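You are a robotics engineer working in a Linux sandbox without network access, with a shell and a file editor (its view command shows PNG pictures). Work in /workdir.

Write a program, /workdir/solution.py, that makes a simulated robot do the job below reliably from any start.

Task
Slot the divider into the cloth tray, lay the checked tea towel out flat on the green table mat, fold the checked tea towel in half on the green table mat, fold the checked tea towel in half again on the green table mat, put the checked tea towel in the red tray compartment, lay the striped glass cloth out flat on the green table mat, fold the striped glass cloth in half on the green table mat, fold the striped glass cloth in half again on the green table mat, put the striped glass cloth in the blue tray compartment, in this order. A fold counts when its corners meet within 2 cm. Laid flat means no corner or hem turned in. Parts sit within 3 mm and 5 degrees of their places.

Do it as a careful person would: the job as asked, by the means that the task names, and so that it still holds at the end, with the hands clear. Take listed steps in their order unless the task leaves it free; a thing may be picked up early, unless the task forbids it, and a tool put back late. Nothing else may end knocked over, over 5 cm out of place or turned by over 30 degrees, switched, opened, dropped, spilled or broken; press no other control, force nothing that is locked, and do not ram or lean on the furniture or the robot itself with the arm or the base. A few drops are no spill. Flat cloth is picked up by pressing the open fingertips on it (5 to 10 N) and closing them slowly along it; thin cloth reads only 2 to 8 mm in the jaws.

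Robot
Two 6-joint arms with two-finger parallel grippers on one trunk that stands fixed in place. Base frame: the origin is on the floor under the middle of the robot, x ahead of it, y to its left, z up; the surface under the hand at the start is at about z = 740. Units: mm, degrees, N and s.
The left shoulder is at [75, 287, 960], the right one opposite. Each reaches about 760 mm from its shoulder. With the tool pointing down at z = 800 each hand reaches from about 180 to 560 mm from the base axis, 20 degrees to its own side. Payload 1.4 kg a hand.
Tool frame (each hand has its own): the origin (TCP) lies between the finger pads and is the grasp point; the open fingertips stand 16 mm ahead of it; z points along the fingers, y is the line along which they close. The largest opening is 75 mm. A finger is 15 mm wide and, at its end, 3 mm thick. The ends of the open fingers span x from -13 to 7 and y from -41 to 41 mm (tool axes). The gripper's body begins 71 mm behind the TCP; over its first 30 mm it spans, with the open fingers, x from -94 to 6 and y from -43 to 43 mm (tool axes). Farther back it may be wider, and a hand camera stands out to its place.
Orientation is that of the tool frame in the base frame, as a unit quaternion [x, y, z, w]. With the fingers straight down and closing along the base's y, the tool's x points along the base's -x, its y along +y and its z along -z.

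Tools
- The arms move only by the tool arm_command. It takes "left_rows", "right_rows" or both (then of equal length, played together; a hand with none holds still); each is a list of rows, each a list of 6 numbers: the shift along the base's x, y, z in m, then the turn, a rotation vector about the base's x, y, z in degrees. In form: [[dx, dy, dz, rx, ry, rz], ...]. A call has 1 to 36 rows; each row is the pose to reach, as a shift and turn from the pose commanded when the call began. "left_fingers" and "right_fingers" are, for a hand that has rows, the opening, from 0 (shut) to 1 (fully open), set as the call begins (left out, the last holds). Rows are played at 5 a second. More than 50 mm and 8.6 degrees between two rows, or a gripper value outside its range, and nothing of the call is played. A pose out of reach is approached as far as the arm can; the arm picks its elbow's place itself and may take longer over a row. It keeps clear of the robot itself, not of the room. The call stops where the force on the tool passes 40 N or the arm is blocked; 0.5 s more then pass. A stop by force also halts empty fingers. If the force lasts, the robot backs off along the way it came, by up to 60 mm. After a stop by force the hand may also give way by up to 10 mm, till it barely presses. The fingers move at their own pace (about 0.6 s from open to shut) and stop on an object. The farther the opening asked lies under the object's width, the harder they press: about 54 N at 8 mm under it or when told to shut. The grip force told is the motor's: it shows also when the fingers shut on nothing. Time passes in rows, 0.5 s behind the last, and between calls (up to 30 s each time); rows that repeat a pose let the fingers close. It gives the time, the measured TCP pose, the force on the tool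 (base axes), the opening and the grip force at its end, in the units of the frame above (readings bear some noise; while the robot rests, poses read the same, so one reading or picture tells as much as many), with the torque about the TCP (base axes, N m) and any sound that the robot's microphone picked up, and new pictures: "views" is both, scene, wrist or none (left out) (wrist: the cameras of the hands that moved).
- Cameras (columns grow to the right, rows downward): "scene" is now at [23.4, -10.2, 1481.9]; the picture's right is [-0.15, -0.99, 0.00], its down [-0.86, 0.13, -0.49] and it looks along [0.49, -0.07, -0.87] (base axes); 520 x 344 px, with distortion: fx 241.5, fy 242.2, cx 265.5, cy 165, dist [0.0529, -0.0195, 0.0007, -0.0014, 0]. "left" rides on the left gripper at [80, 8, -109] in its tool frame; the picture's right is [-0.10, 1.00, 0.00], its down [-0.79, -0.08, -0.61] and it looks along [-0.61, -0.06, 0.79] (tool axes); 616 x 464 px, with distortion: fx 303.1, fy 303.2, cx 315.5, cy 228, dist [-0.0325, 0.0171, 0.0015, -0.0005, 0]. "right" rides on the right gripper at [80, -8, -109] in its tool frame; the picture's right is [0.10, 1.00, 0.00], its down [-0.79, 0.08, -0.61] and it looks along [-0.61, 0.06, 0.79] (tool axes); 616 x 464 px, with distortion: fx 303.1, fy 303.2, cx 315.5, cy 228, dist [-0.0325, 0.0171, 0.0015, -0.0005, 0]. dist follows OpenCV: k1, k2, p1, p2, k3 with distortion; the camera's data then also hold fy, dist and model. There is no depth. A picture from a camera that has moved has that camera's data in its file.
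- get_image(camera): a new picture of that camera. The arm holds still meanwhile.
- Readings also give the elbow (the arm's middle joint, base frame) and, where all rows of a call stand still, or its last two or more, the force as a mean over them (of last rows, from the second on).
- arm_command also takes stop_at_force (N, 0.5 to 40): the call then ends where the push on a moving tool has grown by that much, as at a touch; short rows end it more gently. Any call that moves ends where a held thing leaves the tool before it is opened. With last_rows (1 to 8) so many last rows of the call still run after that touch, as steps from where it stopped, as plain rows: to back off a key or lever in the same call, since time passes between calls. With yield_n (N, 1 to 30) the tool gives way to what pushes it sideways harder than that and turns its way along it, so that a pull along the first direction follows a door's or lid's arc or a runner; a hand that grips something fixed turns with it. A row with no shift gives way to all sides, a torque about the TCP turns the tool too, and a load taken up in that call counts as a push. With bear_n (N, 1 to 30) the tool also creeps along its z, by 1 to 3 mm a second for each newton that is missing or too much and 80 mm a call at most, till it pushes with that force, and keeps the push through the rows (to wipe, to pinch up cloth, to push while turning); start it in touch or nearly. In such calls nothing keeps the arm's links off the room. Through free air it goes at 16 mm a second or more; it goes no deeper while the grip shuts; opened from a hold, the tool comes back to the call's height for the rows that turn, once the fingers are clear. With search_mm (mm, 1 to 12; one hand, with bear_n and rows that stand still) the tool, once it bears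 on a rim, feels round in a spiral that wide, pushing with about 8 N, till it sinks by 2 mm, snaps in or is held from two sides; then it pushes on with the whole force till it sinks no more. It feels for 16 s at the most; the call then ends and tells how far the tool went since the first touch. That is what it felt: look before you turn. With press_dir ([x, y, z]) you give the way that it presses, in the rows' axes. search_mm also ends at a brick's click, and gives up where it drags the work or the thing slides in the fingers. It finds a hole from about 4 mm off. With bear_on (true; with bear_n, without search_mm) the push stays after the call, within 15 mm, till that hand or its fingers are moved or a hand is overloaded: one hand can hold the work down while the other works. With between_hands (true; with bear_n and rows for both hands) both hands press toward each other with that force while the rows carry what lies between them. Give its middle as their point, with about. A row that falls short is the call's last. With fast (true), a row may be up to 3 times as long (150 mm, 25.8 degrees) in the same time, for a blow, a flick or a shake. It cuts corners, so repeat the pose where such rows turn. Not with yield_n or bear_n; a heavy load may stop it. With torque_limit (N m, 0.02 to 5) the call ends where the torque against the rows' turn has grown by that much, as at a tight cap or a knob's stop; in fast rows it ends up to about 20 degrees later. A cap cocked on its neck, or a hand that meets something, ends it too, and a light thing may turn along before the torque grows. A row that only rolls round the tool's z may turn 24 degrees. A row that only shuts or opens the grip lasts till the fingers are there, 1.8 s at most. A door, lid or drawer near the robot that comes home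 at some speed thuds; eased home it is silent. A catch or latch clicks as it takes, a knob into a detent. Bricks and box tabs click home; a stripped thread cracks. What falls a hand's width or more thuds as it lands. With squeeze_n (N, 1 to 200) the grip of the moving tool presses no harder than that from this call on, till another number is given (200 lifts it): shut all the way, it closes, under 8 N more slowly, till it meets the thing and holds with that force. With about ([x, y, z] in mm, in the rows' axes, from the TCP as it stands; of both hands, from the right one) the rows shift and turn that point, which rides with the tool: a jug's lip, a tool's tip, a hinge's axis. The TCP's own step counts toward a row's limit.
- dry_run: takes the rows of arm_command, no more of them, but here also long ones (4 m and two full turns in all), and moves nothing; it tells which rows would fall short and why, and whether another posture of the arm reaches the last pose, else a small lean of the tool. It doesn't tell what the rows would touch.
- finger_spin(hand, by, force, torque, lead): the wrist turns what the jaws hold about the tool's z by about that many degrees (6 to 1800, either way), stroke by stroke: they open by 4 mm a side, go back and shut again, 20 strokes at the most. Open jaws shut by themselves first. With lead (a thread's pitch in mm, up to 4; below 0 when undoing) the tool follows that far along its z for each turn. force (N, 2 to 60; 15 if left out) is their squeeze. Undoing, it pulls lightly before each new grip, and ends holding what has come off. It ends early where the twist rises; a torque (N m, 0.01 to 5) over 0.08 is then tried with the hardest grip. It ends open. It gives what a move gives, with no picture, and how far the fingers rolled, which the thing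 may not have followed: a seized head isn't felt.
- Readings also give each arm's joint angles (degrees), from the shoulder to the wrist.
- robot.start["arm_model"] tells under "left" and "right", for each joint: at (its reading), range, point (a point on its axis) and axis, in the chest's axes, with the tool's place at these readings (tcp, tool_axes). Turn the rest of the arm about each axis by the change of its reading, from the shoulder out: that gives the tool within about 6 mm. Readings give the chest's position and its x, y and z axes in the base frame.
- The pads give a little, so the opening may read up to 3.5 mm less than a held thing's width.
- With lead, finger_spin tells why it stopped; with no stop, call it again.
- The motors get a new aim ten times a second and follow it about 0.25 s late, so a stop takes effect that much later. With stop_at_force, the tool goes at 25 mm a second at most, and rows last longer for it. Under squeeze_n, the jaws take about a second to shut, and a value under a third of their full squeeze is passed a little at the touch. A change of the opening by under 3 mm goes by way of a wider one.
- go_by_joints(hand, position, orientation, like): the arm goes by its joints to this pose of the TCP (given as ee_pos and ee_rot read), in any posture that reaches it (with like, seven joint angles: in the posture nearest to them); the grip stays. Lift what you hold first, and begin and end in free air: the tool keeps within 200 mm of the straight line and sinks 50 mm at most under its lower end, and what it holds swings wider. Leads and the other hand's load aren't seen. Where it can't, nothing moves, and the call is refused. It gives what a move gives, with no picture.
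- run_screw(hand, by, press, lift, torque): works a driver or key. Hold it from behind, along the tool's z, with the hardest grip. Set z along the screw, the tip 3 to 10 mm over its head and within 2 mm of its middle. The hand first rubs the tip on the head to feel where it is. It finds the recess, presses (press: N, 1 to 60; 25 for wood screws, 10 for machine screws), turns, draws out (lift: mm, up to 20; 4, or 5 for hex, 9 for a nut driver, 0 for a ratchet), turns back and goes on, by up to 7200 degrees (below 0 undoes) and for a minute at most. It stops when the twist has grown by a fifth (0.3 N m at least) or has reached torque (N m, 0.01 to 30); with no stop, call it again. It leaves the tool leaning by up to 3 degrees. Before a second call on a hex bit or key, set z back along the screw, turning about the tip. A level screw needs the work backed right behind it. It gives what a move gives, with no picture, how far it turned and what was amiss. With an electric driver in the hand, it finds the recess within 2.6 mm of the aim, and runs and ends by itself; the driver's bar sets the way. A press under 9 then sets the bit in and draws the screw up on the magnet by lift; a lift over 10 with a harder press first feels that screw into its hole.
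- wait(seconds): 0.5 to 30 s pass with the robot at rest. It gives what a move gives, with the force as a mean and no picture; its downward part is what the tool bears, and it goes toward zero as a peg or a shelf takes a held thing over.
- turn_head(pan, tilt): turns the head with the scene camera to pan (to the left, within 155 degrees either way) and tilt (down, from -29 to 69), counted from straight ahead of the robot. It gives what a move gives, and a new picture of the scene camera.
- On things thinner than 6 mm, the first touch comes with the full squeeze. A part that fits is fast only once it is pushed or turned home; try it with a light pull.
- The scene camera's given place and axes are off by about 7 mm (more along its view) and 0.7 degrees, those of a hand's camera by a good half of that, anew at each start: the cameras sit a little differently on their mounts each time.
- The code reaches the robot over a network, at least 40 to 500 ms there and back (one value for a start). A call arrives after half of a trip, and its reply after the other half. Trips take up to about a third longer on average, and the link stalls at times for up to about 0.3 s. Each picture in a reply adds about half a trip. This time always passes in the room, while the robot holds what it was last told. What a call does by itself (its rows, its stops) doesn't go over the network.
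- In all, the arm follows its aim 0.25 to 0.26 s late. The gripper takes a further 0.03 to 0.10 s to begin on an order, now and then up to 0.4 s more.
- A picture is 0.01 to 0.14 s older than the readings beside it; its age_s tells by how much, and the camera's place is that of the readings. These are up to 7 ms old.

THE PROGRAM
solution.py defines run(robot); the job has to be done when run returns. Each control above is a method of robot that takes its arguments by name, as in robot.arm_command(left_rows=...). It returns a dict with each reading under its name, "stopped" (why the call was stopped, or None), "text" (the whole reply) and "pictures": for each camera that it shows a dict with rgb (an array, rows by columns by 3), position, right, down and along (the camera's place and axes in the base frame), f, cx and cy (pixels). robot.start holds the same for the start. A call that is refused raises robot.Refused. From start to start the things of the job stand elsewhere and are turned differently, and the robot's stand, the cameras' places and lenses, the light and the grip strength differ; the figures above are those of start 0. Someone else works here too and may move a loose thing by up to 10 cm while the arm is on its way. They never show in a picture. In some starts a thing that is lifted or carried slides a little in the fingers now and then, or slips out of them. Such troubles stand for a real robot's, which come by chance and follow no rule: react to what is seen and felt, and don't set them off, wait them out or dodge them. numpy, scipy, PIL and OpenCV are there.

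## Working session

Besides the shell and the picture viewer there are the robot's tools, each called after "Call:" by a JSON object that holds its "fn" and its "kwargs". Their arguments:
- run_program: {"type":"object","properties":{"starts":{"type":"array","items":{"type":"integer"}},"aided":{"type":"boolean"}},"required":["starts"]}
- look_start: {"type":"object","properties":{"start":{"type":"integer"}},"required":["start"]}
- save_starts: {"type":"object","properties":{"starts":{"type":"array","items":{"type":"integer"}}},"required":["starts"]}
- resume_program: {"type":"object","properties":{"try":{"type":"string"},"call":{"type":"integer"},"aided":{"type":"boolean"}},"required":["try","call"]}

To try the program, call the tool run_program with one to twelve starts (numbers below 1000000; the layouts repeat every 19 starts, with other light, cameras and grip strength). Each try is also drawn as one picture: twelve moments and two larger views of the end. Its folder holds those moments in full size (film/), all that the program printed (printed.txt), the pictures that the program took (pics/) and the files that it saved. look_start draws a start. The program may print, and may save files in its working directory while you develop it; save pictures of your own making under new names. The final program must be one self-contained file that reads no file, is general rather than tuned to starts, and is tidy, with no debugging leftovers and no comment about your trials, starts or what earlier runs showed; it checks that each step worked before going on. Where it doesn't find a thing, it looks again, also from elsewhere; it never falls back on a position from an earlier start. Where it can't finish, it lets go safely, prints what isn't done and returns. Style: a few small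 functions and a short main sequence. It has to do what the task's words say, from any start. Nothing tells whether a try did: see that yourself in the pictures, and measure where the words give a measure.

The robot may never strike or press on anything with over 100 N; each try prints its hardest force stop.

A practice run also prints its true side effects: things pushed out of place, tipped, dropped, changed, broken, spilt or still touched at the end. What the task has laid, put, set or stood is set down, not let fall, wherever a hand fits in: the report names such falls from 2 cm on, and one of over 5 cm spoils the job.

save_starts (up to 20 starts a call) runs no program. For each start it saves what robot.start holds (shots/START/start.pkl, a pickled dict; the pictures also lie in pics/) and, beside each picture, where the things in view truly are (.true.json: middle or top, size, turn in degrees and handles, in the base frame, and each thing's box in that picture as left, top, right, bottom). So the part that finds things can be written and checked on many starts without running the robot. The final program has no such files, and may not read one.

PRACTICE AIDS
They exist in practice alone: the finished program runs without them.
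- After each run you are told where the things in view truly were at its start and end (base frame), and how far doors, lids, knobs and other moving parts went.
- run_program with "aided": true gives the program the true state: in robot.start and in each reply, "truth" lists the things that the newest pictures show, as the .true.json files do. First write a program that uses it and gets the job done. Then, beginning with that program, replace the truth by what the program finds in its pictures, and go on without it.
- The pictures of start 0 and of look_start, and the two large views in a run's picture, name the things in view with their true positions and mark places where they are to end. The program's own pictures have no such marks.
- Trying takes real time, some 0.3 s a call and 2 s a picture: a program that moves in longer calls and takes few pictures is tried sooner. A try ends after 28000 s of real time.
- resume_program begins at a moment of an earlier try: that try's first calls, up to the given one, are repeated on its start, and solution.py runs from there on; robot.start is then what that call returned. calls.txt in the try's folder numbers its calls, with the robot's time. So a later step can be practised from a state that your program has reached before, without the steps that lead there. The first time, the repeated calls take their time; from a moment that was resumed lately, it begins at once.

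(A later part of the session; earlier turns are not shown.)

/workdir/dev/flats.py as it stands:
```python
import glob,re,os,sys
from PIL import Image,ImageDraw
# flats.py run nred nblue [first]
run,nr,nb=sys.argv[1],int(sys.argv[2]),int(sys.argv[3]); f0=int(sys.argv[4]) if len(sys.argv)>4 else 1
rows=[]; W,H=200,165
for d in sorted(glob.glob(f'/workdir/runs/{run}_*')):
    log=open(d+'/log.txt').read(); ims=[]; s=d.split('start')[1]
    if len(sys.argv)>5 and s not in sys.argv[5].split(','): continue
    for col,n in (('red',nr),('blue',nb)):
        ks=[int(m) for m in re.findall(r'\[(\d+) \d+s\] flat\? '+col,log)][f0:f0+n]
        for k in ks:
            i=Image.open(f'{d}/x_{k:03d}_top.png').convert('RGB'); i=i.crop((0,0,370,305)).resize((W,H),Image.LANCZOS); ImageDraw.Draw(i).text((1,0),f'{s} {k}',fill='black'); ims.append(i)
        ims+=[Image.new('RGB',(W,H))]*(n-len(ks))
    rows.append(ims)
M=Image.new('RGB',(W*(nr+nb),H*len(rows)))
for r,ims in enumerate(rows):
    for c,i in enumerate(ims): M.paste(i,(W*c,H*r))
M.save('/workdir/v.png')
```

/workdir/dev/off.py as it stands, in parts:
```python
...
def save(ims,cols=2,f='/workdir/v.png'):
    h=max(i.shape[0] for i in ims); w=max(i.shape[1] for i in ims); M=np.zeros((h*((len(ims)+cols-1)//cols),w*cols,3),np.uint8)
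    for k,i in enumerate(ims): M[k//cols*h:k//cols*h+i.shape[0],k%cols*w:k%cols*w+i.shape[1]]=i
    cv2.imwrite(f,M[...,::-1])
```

Call:
{"fn": "run_program", "kwargs": {"starts": [141,142,143,144,145,146,147,148,149,150,151,152]}}

```text
start 141: the program ran to its end; ended at 405 s after 192 calls; force stops 0; side effects: none; picture: runs/053_start141/film.png
truly, at the start (base frame, mm): cloth tray middle [573.0, -420.0, 760.0], turned -90.0 degrees; tray divider middle [467.0, -271.0, 766.0], turned 0.0 degrees; checked tea towel middle [607.0, 301.0, 754.0]; green table mat top [575.0, -30.0, 741.0], turned -90.0 degrees; red tray compartment top [671.0, -420.0, 746.0], turned -90.0 degrees; striped glass cloth middle [397.0, 305.0, 750.0]; blue tray compartment top [475.0, -421.0, 746.0], turned -90.0 degrees; lemon curd jar middle [385.0, -660.0, 766.0], turned -90.0 degrees; plum jam jar middle [375.0, -755.0, 766.0], turned -90.0 degrees; shortbread box middle [505.0, -660.0, 756.0], turned 3.0 degrees; fudge box middle [490.0, -750.0, 755.0], turned -4.0 degrees
truly, at the end (base frame, mm): cloth tray middle [573.0, -420.0, 760.0], turned -90.0 degrees; tray divider middle [573.0, -420.0, 772.0], turned -90.0 degrees; checked tea towel middle [674.0, -131.0, 746.0]; green table mat top [575.0, -30.0, 741.0], turned -90.0 degrees; red tray compartment top [671.0, -420.0, 746.0], turned -90.0 degrees; striped glass cloth middle [399.0, 304.0, 750.0]; blue tray compartment top [475.0, -421.0, 746.0], turned -90.0 degrees; lemon curd jar middle [385.0, -660.0, 766.0], turned -90.0 degrees; plum jam jar middle [375.0, -755.0, 766.0], turned -90.0 degrees; shortbread box middle [505.0, -660.0, 756.0], turned 3.0 degrees; fudge box middle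 [490.0, -750.0, 755.0], turned -4.0 degrees
draw_in: stopped in row 2 (right hand): the held thing left the tool; the commanded pose is now the measured one
Not done: the checked tea towel, the striped glass cloth (it is not in its compartment).

start 142: the program ran to its end; ended at 527 s after 285 calls; force stops 0; side effects: none; picture: runs/053_start142/film.png
truly, at the start (base frame, mm): cloth tray middle [559.0, -422.0, 760.0], turned -90.0 degrees; tray divider middle [475.0, -267.0, 766.0], turned 0.0 degrees; checked tea towel middle [607.0, 301.0, 754.0]; green table mat top [575.0, -30.0, 741.0], turned -90.0 degrees; red tray compartment top [657.0, -421.0, 746.0], turned -90.0 degrees; striped glass cloth middle [398.0, 305.0, 750.0]; blue tray compartment top [461.0, -422.0, 746.0], turned -90.0 degrees; lemon curd jar middle [385.0, -660.0, 766.0], turned -90.0 degrees; plum jam jar middle [375.0, -755.0, 766.0], turned -90.0 degrees; shortbread box middle [505.0, -660.0, 756.0], turned 3.0 degrees; fudge box middle [490.0, -750.0, 755.0], turned -4.0 degrees
truly, at the end (base frame, mm): cloth tray middle [559.0, -422.0, 760.0], turned -90.0 degrees; tray divider middle [558.0, -422.0, 772.0], turned -90.0 degrees; checked tea towel middle [657.0, -405.0, 752.0]; green table mat top [575.0, -30.0, 741.0], turned -90.0 degrees; red tray compartment top [657.0, -421.0, 746.0], turned -90.0 degrees; striped glass cloth middle [449.0, -421.0, 754.0]; blue tray compartment top [461.0, -422.0, 746.0], turned -90.0 degrees; lemon curd jar middle [385.0, -660.0, 766.0], turned -90.0 degrees; plum jam jar middle [375.0, -755.0, 766.0], turned -90.0 degrees; shortbread box middle [505.0, -660.0, 756.0], turned 3.0 degrees; fudge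 box middle [490.0, -750.0, 755.0], turned -4.0 degrees
truly, parts that move: brown carton left top flap turns from 90 (shut) to 0 (open) degrees: 0 at the start, 0 to 0 on the way, 0 at the end; brown carton front top flap turns from 90 (shut) to 0 (open) degrees: 0 at the start, 0 to 0 on the way, 0 at the end; brown carton left wall turns from 90 (shut) to 0 (open) degrees: 2 at the start, 2 to 2 on the way, 2 at the end

start 143: the program ran to its end; ended at 395 s after 183 calls; force stops 0; side effects: none; picture: runs/053_start143/film.png
truly, at the start (base frame, mm): cloth tray middle [544.0, -428.0, 760.0], turned -89.0 degrees; tray divider middle [487.0, -264.0, 766.0], turned 3.0 degrees; checked tea towel middle [607.0, 301.0, 754.0]; green table mat top [575.0, -30.0, 741.0], turned -90.0 degrees; red tray compartment top [642.0, -427.0, 746.0], turned -89.0 degrees; striped glass cloth middle [398.0, 305.0, 750.0]; blue tray compartment top [446.0, -430.0, 746.0], turned -89.0 degrees; lemon curd jar middle [385.0, -660.0, 766.0], turned -90.0 degrees; plum jam jar middle [375.0, -755.0, 766.0], turned -90.0 degrees; shortbread box middle [505.0, -660.0, 756.0], turned 3.0 degrees; fudge box middle [490.0, -750.0, 755.0], turned -4.0 degrees
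truly, at the end (base frame, mm): cloth tray middle [544.0, -428.0, 760.0], turned -89.0 degrees; tray divider middle [544.0, -428.0, 772.0], turned -89.0 degrees; checked tea towel middle [641.0, -138.0, 747.0]; green table mat top [575.0, -30.0, 741.0], turned -90.0 degrees; red tray compartment top [642.0, -427.0, 746.0], turned -89.0 degrees; striped glass cloth middle [401.0, 298.0, 749.0]; blue tray compartment top [446.0, -430.0, 746.0], turned -89.0 degrees; lemon curd jar middle [385.0, -660.0, 766.0], turned -90.0 degrees; plum jam jar middle [375.0, -755.0, 766.0], turned -90.0 degrees; shortbread box middle [505.0, -660.0, 756.0], turned 3.0 degrees; fudge box middle [490.0, -750.0, 755.0], turned -4.0 degrees
draw_in: stopped in row 2 (right hand): the held thing left the tool; the commanded pose is now the measured one
Not done: the checked tea towel, the striped glass cloth (it is not in its compartment).

start 144: the program ran to its end; ended at 695 s after 356 calls; force stops 0; side effects: none; picture: runs/053_start144/film.png
truly, at the start (base frame, mm): cloth tray middle [507.0, -418.0, 760.0], turned -91.0 degrees; tray divider middle [485.0, -262.0, 766.0], turned 2.0 degrees; checked tea towel middle [607.0, 301.0, 754.0]; green table mat top [575.0, -30.0, 741.0], turned -90.0 degrees; red tray compartment top [605.0, -419.0, 746.0], turned -91.0 degrees; striped glass cloth middle [398.0, 305.0, 750.0]; blue tray compartment top [409.0, -417.0, 746.0], turned -91.0 degrees; lemon curd jar middle [385.0, -660.0, 766.0], turned -90.0 degrees; plum jam jar middle [375.0, -755.0, 766.0], turned -90.0 degrees; shortbread box middle [505.0, -660.0, 756.0], turned 3.0 degrees; fudge box middle [490.0, -750.0, 755.0], turned -4.0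 degrees
truly, at the end (base frame, mm): cloth tray middle [507.0, -418.0, 760.0], turned -91.0 degrees; tray divider middle [507.0, -418.0, 772.0], turned -91.0 degrees; checked tea towel middle [605.0, -404.0, 751.0]; green table mat top [575.0, -30.0, 741.0], turned -90.0 degrees; red tray compartment top [605.0, -419.0, 746.0], turned -91.0 degrees; striped glass cloth middle [481.0, -45.0, 745.0]; blue tray compartment top [409.0, -417.0, 746.0], turned -91.0 degrees; lemon curd jar middle [385.0, -660.0, 766.0], turned -90.0 degrees; plum jam jar middle [375.0, -755.0, 766.0], turned -90.0 degrees; shortbread box middle [505.0, -660.0, 756.0], turned 3.0 degrees; fudge box middle [490.0, -750.0, 755.0], turned -4.0 degrees
truly, parts that move: brown carton left top flap turns from 90 (shut) to 0 (open) degrees: 0 at the start, 0 to 0 on the way, 0 at the end; brown carton left wall turns from 90 (shut) to 0 (open) degrees: 2 at the start, 2 to 2 on the way, 2 at the end
Not done: the striped glass cloth (it would not lie flat).

start 145: the program ran to its end; ended at 554 s after 281 calls; force stops 0; side effects: none; picture: runs/053_start145/film.png
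truly, at the start (base frame, mm): cloth tray middle [505.0, -430.0, 760.0], turned -90.0 degrees; tray divider middle [456.0, -270.0, 766.0], turned 3.0 degrees; checked tea towel middle [607.0, 301.0, 754.0]; green table mat top [575.0, -30.0, 741.0], turned -90.0 degrees; red tray compartment top [603.0, -430.0, 746.0], turned -90.0 degrees; striped glass cloth middle [397.0, 305.0, 750.0]; blue tray compartment top [407.0, -430.0, 746.0], turned -90.0 degrees; lemon curd jar middle [385.0, -660.0, 766.0], turned -90.0 degrees; plum jam jar middle [375.0, -755.0, 766.0], turned -90.0 degrees; shortbread box middle [505.0, -660.0, 756.0], turned 3.0 degrees
truly, at the end (base frame, mm): cloth tray middle [505.0, -430.0, 760.0], turned -90.0 degrees; tray divider middle [505.0, -429.0, 772.0], turned -90.0 degrees; checked tea towel middle [602.0, -436.0, 752.0]; green table mat top [575.0, -30.0, 741.0], turned -90.0 degrees; red tray compartment top [603.0, -430.0, 746.0], turned -90.0 degrees; striped glass cloth middle [405.0, -45.0, 747.0]; blue tray compartment top [407.0, -430.0, 746.0], turned -90.0 degrees; lemon curd jar middle [385.0, -660.0, 766.0], turned -90.0 degrees; plum jam jar middle [375.0, -755.0, 766.0], turned -90.0 degrees; shortbread box middle [505.0, -660.0, 756.0], turned 3.0 degrees; fudge box middle [490.0, -750.0, 755.0], turned -4.0 degrees
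truly, parts that move: brown carton left top flap turns from 90 (shut) to 0 (open) degrees: 0 at the start, 0 to 0 on the way, 0 at the end; brown carton left wall turns from 90 (shut) to 0 (open) degrees: 2 at the start, 2 to 2 on the way, 2 at the end
draw_in: stopped in row 2 (right hand): the held thing left the tool; the commanded pose is now the measured one
Not done: the striped glass cloth (it is not in its compartment).

start 146: the program ran to its end; ended at 574 s after 290 calls; force stops 0; side effects: none; picture: runs/053_start146/film.png
truly, at the start (base frame, mm): cloth tray middle [534.0, -419.0, 760.0], turned -91.0 degrees; tray divider middle [475.0, -267.0, 766.0], turned 0.0 degrees; checked tea towel middle [607.0, 301.0, 754.0]; green table mat top [575.0, -30.0, 741.0], turned -90.0 degrees; red tray compartment top [632.0, -420.0, 746.0], turned -91.0 degrees; striped glass cloth middle [398.0, 305.0, 750.0]; blue tray compartment top [436.0, -418.0, 746.0], turned -91.0 degrees; lemon curd jar middle [385.0, -660.0, 766.0], turned -90.0 degrees; plum jam jar middle [375.0, -755.0, 766.0], turned -90.0 degrees; shortbread box middle [505.0, -660.0, 756.0], turned 3.0 degrees; fudge box middle [490.0, -750.0, 755.0], turned -4.0 degrees
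truly, at the end (base frame, mm): cloth tray middle [534.0, -419.0, 760.0], turned -91.0 degrees; tray divider middle [534.0, -419.0, 772.0], turned -91.0 degrees; checked tea towel middle [638.0, -416.0, 751.0]; green table mat top [575.0, -30.0, 741.0], turned -90.0 degrees; red tray compartment top [632.0, -420.0, 746.0], turned -91.0 degrees; striped glass cloth middle [427.0, -407.0, 752.0]; blue tray compartment top [436.0, -418.0, 746.0], turned -91.0 degrees; lemon curd jar middle [385.0, -660.0, 766.0], turned -90.0 degrees; plum jam jar middle [375.0, -755.0, 766.0], turned -90.0 degrees; shortbread box middle [505.0, -660.0, 756.0], turned 3.0 degrees; fudge box middle [490.0, -750.0, 755.0], turned -4.0 degrees
truly, parts that move: brown carton left top flap turns from 90 (shut) to 0 (open) degrees: 0 at the start, 0 to 0 on the way, 0 at the end; brown carton left wall turns from 90 (shut) to 0 (open) degrees: 2 at the start, 2 to 2 on the way, 2 at the end

start 147: the program ran to its end; ended at 540 s after 291 calls; force stops 0; side effects: none; picture: runs/053_start147/film.png
truly, at the start (base frame, mm): cloth tray middle [529.0, -422.0, 760.0], turned -92.0 degrees; tray divider middle [475.0, -267.0, 766.0], turned 0.0 degrees; checked tea towel middle [607.0, 301.0, 754.0]; green table mat top [575.0, -30.0, 741.0], turned -90.0 degrees; red tray compartment top [627.0, -425.0, 746.0], turned -92.0 degrees; striped glass cloth middle [398.0, 305.0, 750.0]; blue tray compartment top [431.0, -419.0, 746.0], turned -92.0 degrees; lemon curd jar middle [385.0, -660.0, 766.0], turned -90.0 degrees; plum jam jar middle [375.0, -755.0, 766.0], turned -90.0 degrees; shortbread box middle [505.0, -660.0, 756.0], turned 3.0 degrees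; fudge box middle [490.0, -750.0, 755.0], turned -4.0 degrees
truly, at the end (base frame, mm): cloth tray middle [529.0, -422.0, 760.0], turned -92.0 degrees; tray divider middle [529.0, -421.0, 772.0], turned -92.0 degrees; checked tea towel middle [625.0, -408.0, 751.0]; green table mat top [575.0, -30.0, 741.0], turned -90.0 degrees; red tray compartment top [627.0, -425.0, 746.0], turned -92.0 degrees; striped glass cloth middle [438.0, -412.0, 752.0]; blue tray compartment top [431.0, -419.0, 746.0], turned -92.0 degrees; lemon curd jar middle [385.0, -660.0, 766.0], turned -90.0 degrees; plum jam jar middle [375.0, -755.0, 766.0], turned -90.0 degrees; shortbread box middle [505.0, -660.0, 756.0], turned 3.0 degrees; fudge box middle [490.0, -750.0, 755.0], turned -4.0 degrees
truly, parts that move: brown carton left top flap turns from 90 (shut) to 0 (open) degrees: 0 at the start, 0 to 0 on the way, 0 at the end; brown carton left wall turns from 90 (shut) to 0 (open) degrees: 2 at the start, 2 to 2 on the way, 2 at the end; brown carton left bottom flap turns from 90 (shut) to 0 (open) degrees: 0 at the start, 0 to 0 on the way, 0 at the end

start 148: the program ran to its end; ended at 321 s after 185 calls; force stops 0; side effects: none; picture: runs/053_start148/film.png
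truly, at the start (base frame, mm): cloth tray middle [518.0, -425.0, 760.0], turned -89.0 degrees; tray divider middle [455.0, -270.0, 766.0], turned 1.0 degrees; checked tea towel middle [607.0, 301.0, 754.0]; green table mat top [575.0, -30.0, 741.0], turned -90.0 degrees; red tray compartment top [616.0, -423.0, 746.0], turned -89.0 degrees; striped glass cloth middle [398.0, 305.0, 750.0]; blue tray compartment top [420.0, -427.0, 746.0], turned -89.0 degrees; lemon curd jar middle [385.0, -660.0, 766.0], turned -90.0 degrees; plum jam jar middle [375.0, -755.0, 766.0], turned -90.0 degrees; shortbread box middle [505.0, -660.0, 756.0], turned 3.0 degrees; fudge box middle [490.0, -750.0, 755.0], turned -4.0 degrees
truly, at the end (base frame, mm): cloth tray middle [518.0, -425.0, 760.0], turned -89.0 degrees; tray divider middle [518.0, -424.0, 772.0], turned -89.0 degrees; checked tea towel middle [608.0, -134.0, 747.0]; green table mat top [575.0, -30.0, 741.0], turned -90.0 degrees; red tray compartment top [616.0, -423.0, 746.0], turned -89.0 degrees; striped glass cloth middle [399.0, 303.0, 750.0]; blue tray compartment top [420.0, -427.0, 746.0], turned -89.0 degrees; lemon curd jar middle [385.0, -660.0, 766.0], turned -90.0 degrees; plum jam jar middle [375.0, -755.0, 766.0], turned -90.0 degrees; shortbread box middle [505.0, -660.0, 756.0], turned 3.0 degrees; fudge box middle [490.0, -750.0, 755.0], turned -4.0 degrees
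draw_in: stopped in row 2 (right hand): the held thing left the tool; the commanded pose is now the measured one
Not done: the checked tea towel, the striped glass cloth (it is not in its compartment).

start 149: the program ran to its end; ended at 608 s after 309 calls; force stops 0; side effects: none; picture: runs/053_start149/film.png
truly, at the start (base frame, mm): cloth tray middle [505.0, -430.0, 760.0], turned -90.0 degrees; tray divider middle [450.0, -275.0, 766.0], turned 1.0 degrees; checked tea towel middle [607.0, 301.0, 754.0]; green table mat top [575.0, -30.0, 741.0], turned -90.0 degrees; red tray compartment top [603.0, -430.0, 746.0], turned -90.0 degrees; striped glass cloth middle [398.0, 305.0, 750.0]; blue tray compartment top [407.0, -430.0, 746.0], turned -90.0 degrees; lemon curd jar middle [385.0, -660.0, 766.0], turned -90.0 degrees; plum jam jar middle [375.0, -755.0, 766.0], turned -90.0 degrees; shortbread box middle [505.0, -660.0, 756.0], turned 3.0 degrees; fudge box middle [490.0, -750.0, 755.0], turned -4.0 degrees
truly, at the end (base frame, mm): cloth tray middle [505.0, -430.0, 760.0], turned -90.0 degrees; tray divider middle [505.0, -430.0, 772.0], turned -90.0 degrees; checked tea towel middle [610.0, -429.0, 751.0]; green table mat top [575.0, -30.0, 741.0], turned -90.0 degrees; red tray compartment top [603.0, -430.0, 746.0], turned -90.0 degrees; striped glass cloth middle [397.0, -432.0, 755.0]; blue tray compartment top [407.0, -430.0, 746.0], turned -90.0 degrees; lemon curd jar middle [385.0, -660.0, 766.0], turned -90.0 degrees; plum jam jar middle [375.0, -755.0, 766.0], turned -90.0 degrees; shortbread box middle [505.0, -660.0, 756.0], turned 3.0 degrees; fudge box middle [490.0, -750.0, 755.0], turned -4.0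 degrees
truly, parts that move: brown carton left top flap turns from 90 (shut) to 0 (open) degrees: 0 at the start, 0 to 0 on the way, 0 at the end; brown carton left wall turns from 90 (shut) to 0 (open) degrees: 2 at the start, 2 to 2 on the way, 2 at the end; brown carton front top flap turns from 90 (shut) to 0 (open) degrees: 0 at the start, 0 to 0 on the way, 0 at the end

start 150: the program ran to its end; ended at 567 s after 298 calls; force stops 0; side effects: none; picture: runs/053_start150/film.png
truly, at the start (base frame, mm): cloth tray middle [505.0, -430.0, 760.0], turned -90.0 degrees; tray divider middle [423.0, -266.0, 766.0], turned -1.0 degrees; checked tea towel middle [607.0, 301.0, 754.0]; green table mat top [575.0, -30.0, 741.0], turned -90.0 degrees; red tray compartment top [603.0, -430.0, 746.0], turned -90.0 degrees; striped glass cloth middle [397.0, 305.0, 750.0]; blue tray compartment top [407.0, -430.0, 746.0], turned -90.0 degrees; lemon curd jar middle [385.0, -660.0, 766.0], turned -90.0 degrees; plum jam jar middle [375.0, -755.0, 766.0], turned -90.0 degrees; shortbread box middle [505.0, -660.0, 756.0], turned 3.0 degrees; fudge box middle [490.0, -750.0, 755.0], turned -4.0 degrees
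truly, at the end (base frame, mm): cloth tray middle [505.0, -430.0, 760.0], turned -90.0 degrees; tray divider middle [505.0, -429.0, 772.0], turned -90.0 degrees; checked tea towel middle [609.0, -422.0, 753.0]; green table mat top [575.0, -30.0, 741.0], turned -90.0 degrees; red tray compartment top [603.0, -430.0, 746.0], turned -90.0 degrees; striped glass cloth middle [392.0, -411.0, 752.0]; blue tray compartment top [407.0, -430.0, 746.0], turned -90.0 degrees; lemon curd jar middle [385.0, -660.0, 766.0], turned -90.0 degrees; plum jam jar middle [375.0, -755.0, 766.0], turned -90.0 degrees; shortbread box middle [505.0, -660.0, 756.0], turned 3.0 degrees; fudge box middle [490.0, -750.0, 755.0], turned -4.0 degrees
truly, parts that move: brown carton left top flap turns from 90 (shut) to 0 (open) degrees: 0 at the start, 0 to 0 on the way, 0 at the end; brown carton left wall turns from 90 (shut) to 0 (open) degrees: 2 at the start, 2 to 2 on the way, 2 at the end

start 151: the program ran to its end; ended at 721 s after 331 calls; force stops 2, the hardest at 40 N; side effects: none; picture: runs/053_start151/film.png
truly, at the start (base frame, mm): cloth tray middle [505.0, -430.0, 760.0], turned -90.0 degrees; tray divider middle [538.0, -266.0, 766.0], turned -1.0 degrees; checked tea towel middle [607.0, 301.0, 754.0]; green table mat top [575.0, -30.0, 741.0], turned -90.0 degrees; red tray compartment top [603.0, -430.0, 746.0], turned -90.0 degrees; striped glass cloth middle [398.0, 305.0, 750.0]; blue tray compartment top [407.0, -430.0, 746.0], turned -90.0 degrees; lemon curd jar middle [385.0, -660.0, 766.0], turned -90.0 degrees; plum jam jar middle [375.0, -755.0, 766.0], turned -90.0 degrees; shortbread box middle [505.0, -660.0, 756.0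], turned 3.0 degrees; fudge box middle [490.0, -750.0, 755.0], turned -4.0 degrees
truly, at the end (base frame, mm): cloth tray middle [505.0, -430.0, 760.0], turned -90.0 degrees; tray divider middle [505.0, -429.0, 772.0], turned -90.0 degrees; checked tea towel middle [604.0, -381.0, 766.0]; green table mat top [575.0, -30.0, 741.0], turned -90.0 degrees; red tray compartment top [603.0, -430.0, 746.0], turned -90.0 degrees; striped glass cloth middle [400.0, -421.0, 754.0]; blue tray compartment top [407.0, -430.0, 746.0], turned -90.0 degrees; lemon curd jar middle [385.0, -660.0, 766.0], turned -90.0 degrees; plum jam jar middle [375.0, -755.0, 766.0], turned -90.0 degrees; shortbread box middle [505.0, -660.0, 756.0], turned 3.0 degrees; fudge box middle [490.0, -750.0, 755.0], turned -4.0 degrees
truly, parts that move: brown carton left top flap turns from 90 (shut) to 0 (open) degrees: 0 at the start, 0 to 0 on the way, 0 at the end; brown carton left wall turns from 90 (shut) to 0 (open) degrees: 2 at the start, 2 to 2 on the way, 2 at the end; brown carton left bottom flap turns from 90 (shut) to 0 (open) degrees: 0 at the start, 0 to 0 on the way, 0 at the end
hang: out of reach

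start 152: the program ran to its end; ended at 540 s after 283 calls; force stops 0; side effects: none; picture: runs/053_start152/film.png
truly, at the start (base frame, mm): cloth tray middle [504.0, -420.0, 760.0], turned -90.0 degrees; tray divider middle [436.0, -261.0, 766.0], turned 0.0 degrees; checked tea towel middle [607.0, 301.0, 754.0]; green table mat top [575.0, -30.0, 741.0], turned -90.0 degrees; red tray compartment top [602.0, -421.0, 746.0], turned -90.0 degrees; striped glass cloth middle [397.0, 305.0, 750.0]; blue tray compartment top [406.0, -420.0, 746.0], turned -90.0 degrees
truly, at the end (base frame, mm): cloth tray middle [504.0, -420.0, 760.0], turned -90.0 degrees; tray divider middle [504.0, -420.0, 772.0], turned -90.0 degrees; checked tea towel middle [605.0, -407.0, 752.0]; green table mat top [575.0, -30.0, 741.0], turned -90.0 degrees; red tray compartment top [602.0, -421.0, 746.0], turned -90.0 degrees; striped glass cloth middle [397.0, -410.0, 754.0]; blue tray compartment top [406.0, -420.0, 746.0], turned -90.0 degrees; lemon curd jar middle [385.0, -660.0, 766.0], turned -90.0 degrees; plum jam jar middle [375.0, -755.0, 766.0], turned -90.0 degrees; shortbread box middle [505.0, -660.0, 756.0], turned 3.0 degrees; fudge box middle [490.0, -750.0, 755.0], turned -4.0 degrees
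truly, parts that move: brown carton left top flap turns from 90 (shut) to 0 (open) degrees: 0 at the start, 0 to 0 on the way, 0 at the end; brown carton left wall turns from 90 (shut) to 0 (open) degrees: 2 at the start, 2 to 2 on the way, 2 at the end; brown carton front top flap turns from 90 (shut) to 0 (open) degrees: 0 at the start, 0 to 0 on the way, 0 at the end
```

```bash
cd /workdir; grep -h VARI runs/053_*/log.txt | awk '{printf $NF" "}'; python3 dev/flats.py 053 5 5 1; python3 - <<'E'
from PIL import Image
i=Image.open('/workdir/v.png'); i.resize((i.width*3//4,i.height*3//4),Image.LANCZOS).save('/workdir/v1.png')
E
python3 dev/rows.py 053 'half|quarter|put' 0.6
```

```text
0 1 1 0 1 0 1 0 0 1 1 0 (896, 1944)
```

View /workdir/v1.png

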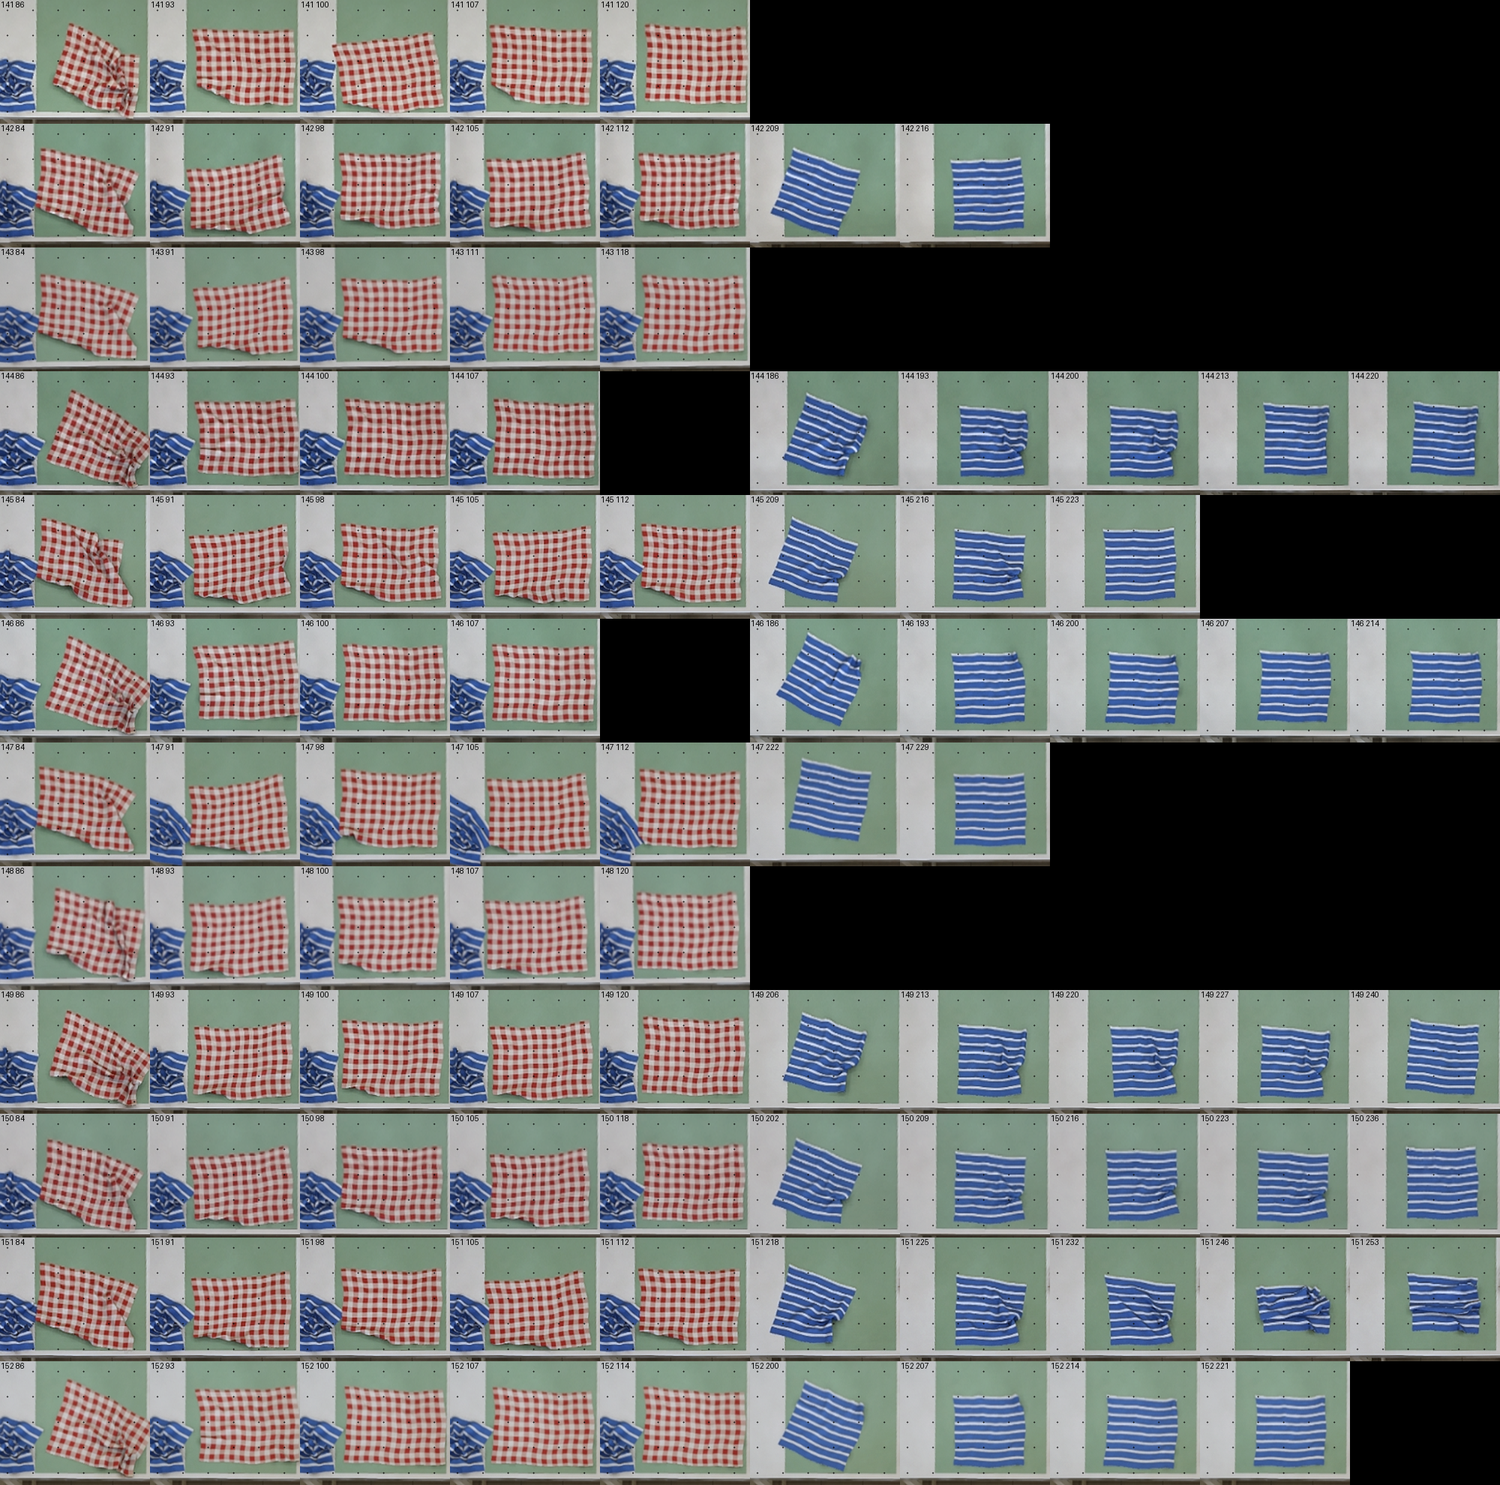

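View /workdir/v.png

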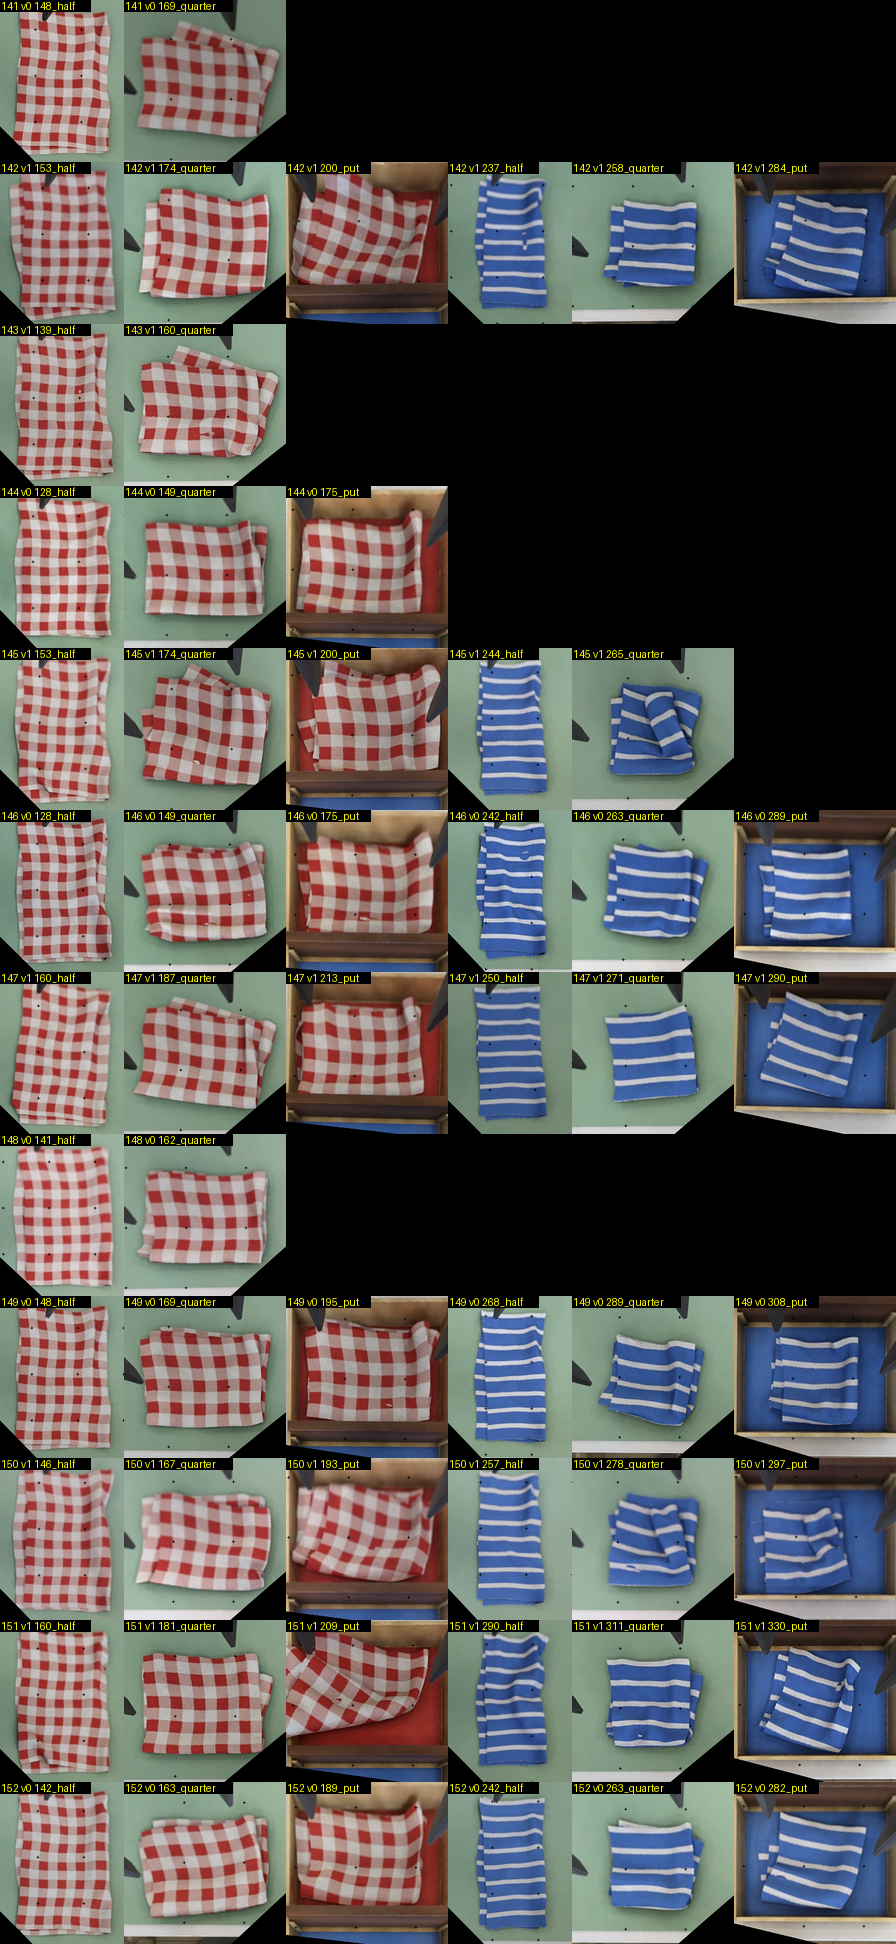

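```bash
cd /workdir; for d in runs/053_*; do echo -n "${d##*start} "; grep -E 'fold_crossways' $d/log.txt | awk 'NR%2==1' | sed -E 's/.*w([0-9.]+) t.*w([0-9.]+) t.*/\1,\2/' | tr '\n' ' '; echo -n " | draw_in "; grep -E 'draw_in.grip' $d/log.txt | sed -E 's/.*w([0-9.]+) t.*/\1/' | tr '\n' ' '; echo; done; python3 dev/rows.py 053 'pinch2|hang2' 0.42 141,143,144,145,148,150
```

```text
141 3.0,2.6  | draw_in 
142 3.5,2.9 4.0,2.9  | draw_in 2.7 22.0 7.0 22.0 
143 3.3,2.7  | draw_in 
144 3.7,3.4  | draw_in 3.1 22.1 
145 8.0,3.2 3.7,3.1  | draw_in 3.4 22.4 
146 3.1,3.1 3.0,3.1  | draw_in 3.4 22.2 2.7 22.0 
147 3.2,3.2 3.1,2.7  | draw_in 2.6 21.5 3.0 22.2 
148 3.7,3.3  | draw_in 
149 3.1,3.0 3.2,2.7  | draw_in 3.4 21.6 2.9 22.2 
150 3.1,3.3 3.5,2.6  | draw_in 4.7 21.4 2.7 21.7 
151 3.4,2.9 3.6,3.4  | draw_in 8.5 22.2 3.8 21.8 
152 4.5,3.2 4.0,3.3  | draw_in 3.2 22.3 3.2 22.0 
(2096, 1164)
```

View /workdir/v.png

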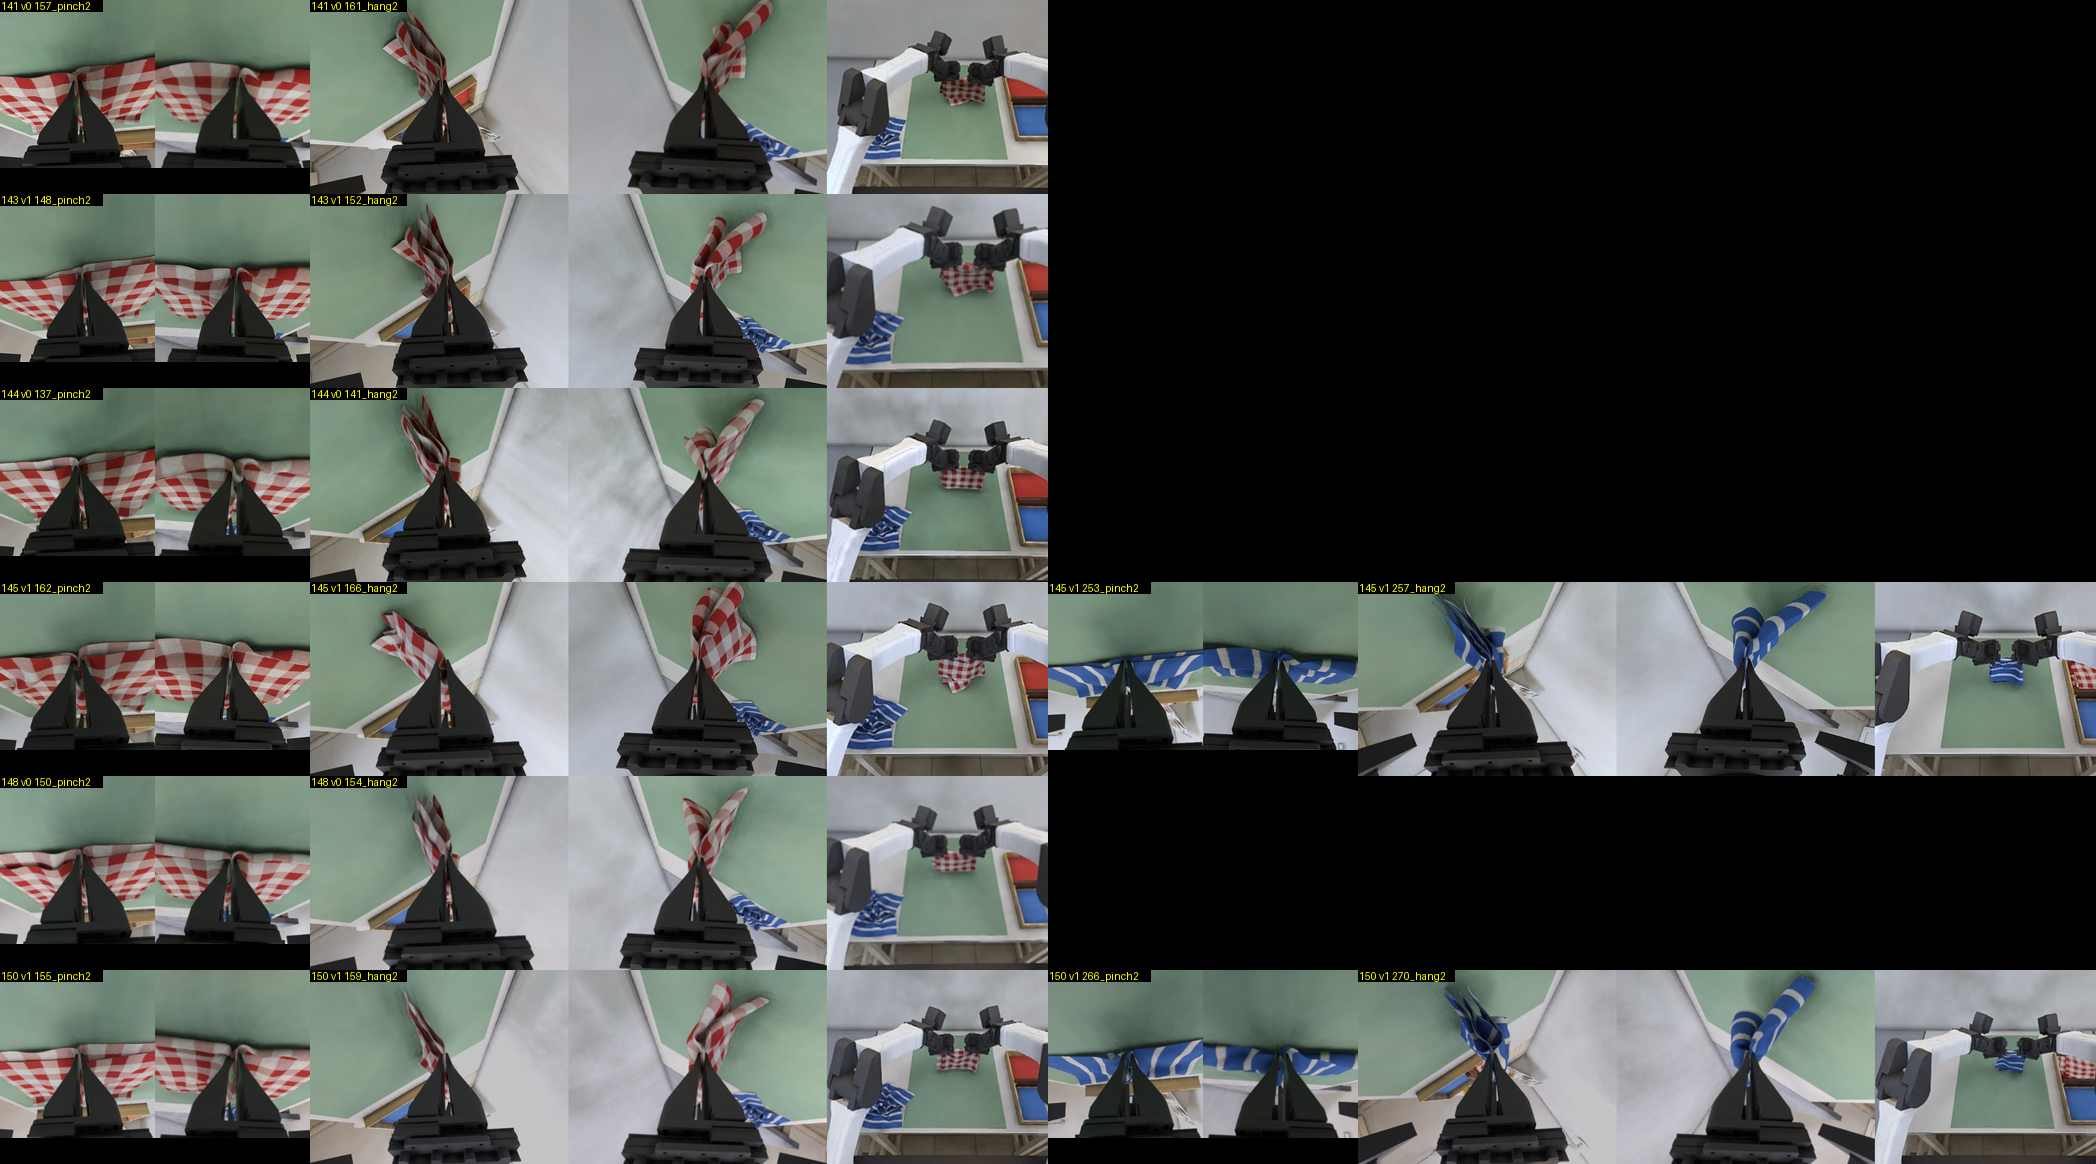

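```bash
cd /workdir; python3 - <<'E'
import glob,cv2,numpy as np
ims=[]
for s in (141,143,145,147,142,144,148,149):
    f=sorted(glob.glob(f'runs/053_start{s}/x_*_pinch2.png'))[0]; n=int(f.split('x_')[1][:3])
    im=cv2.imread(f'runs/053_start{s}/x_{n-1:03d}_left.png')[120:290,10:610]; im=cv2.resize(im,None,fx=1.5,fy=1.5,interpolation=cv2.INTER_CUBIC)
    im=(255*(im/255.)**.7).astype(np.uint8); cv2.putText(im,str(s),(5,20),0,.7,(0,255,255),2); ims.append(im)
cv2.imwrite('v.png',np.hstack([np.vstack(ims[:4]),np.vstack(ims[4:])]))
E
```

```text
(no output)
```

View /workdir/v.png

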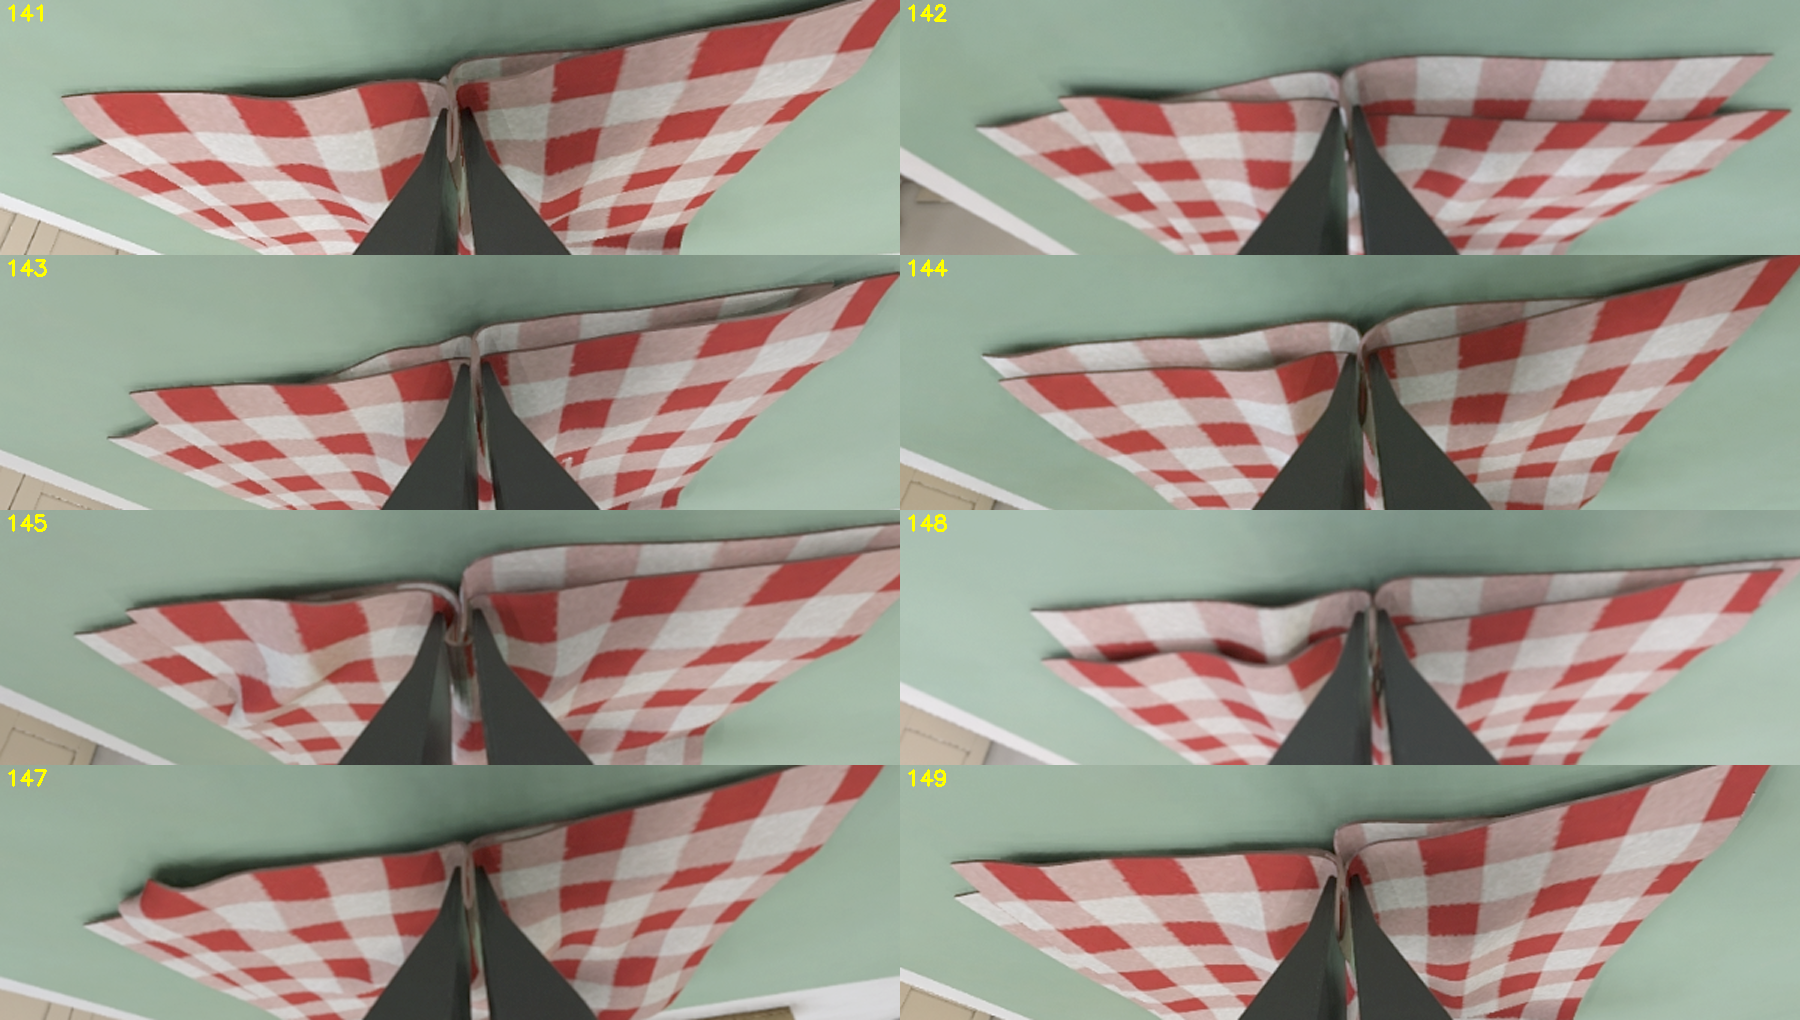

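```bash
cd /workdir; python3 - <<'E'
import glob,cv2,numpy as np
ims=[]
for s in (141,143,145,147,144):
    f=sorted(glob.glob(f'runs/053_start{s}/x_*_hang2.png'))[0]; n=int(f.split('x_')[1][:3]); d=f'runs/053_start{s}/'
    l=cv2.imread(d+f'x_{n-2:03d}_left.png')[0:230,150:380]; r=cv2.imread(d+f'x_{n-1:03d}_right.png')[0:230,270:500]; h=cv2.imread(d+f'x_{n:03d}_scene.png')[45:125,245:325]
    im=np.vstack([cv2.resize(i,(360,360),interpolation=cv2.INTER_CUBIC) for i in (l,h,r)]); cv2.putText(im,str(s),(5,20),0,.7,(0,255,255),2); ims.append(im)
cv2.imwrite('v.png',np.hstack(ims))
E
```

```text
(no output)
```

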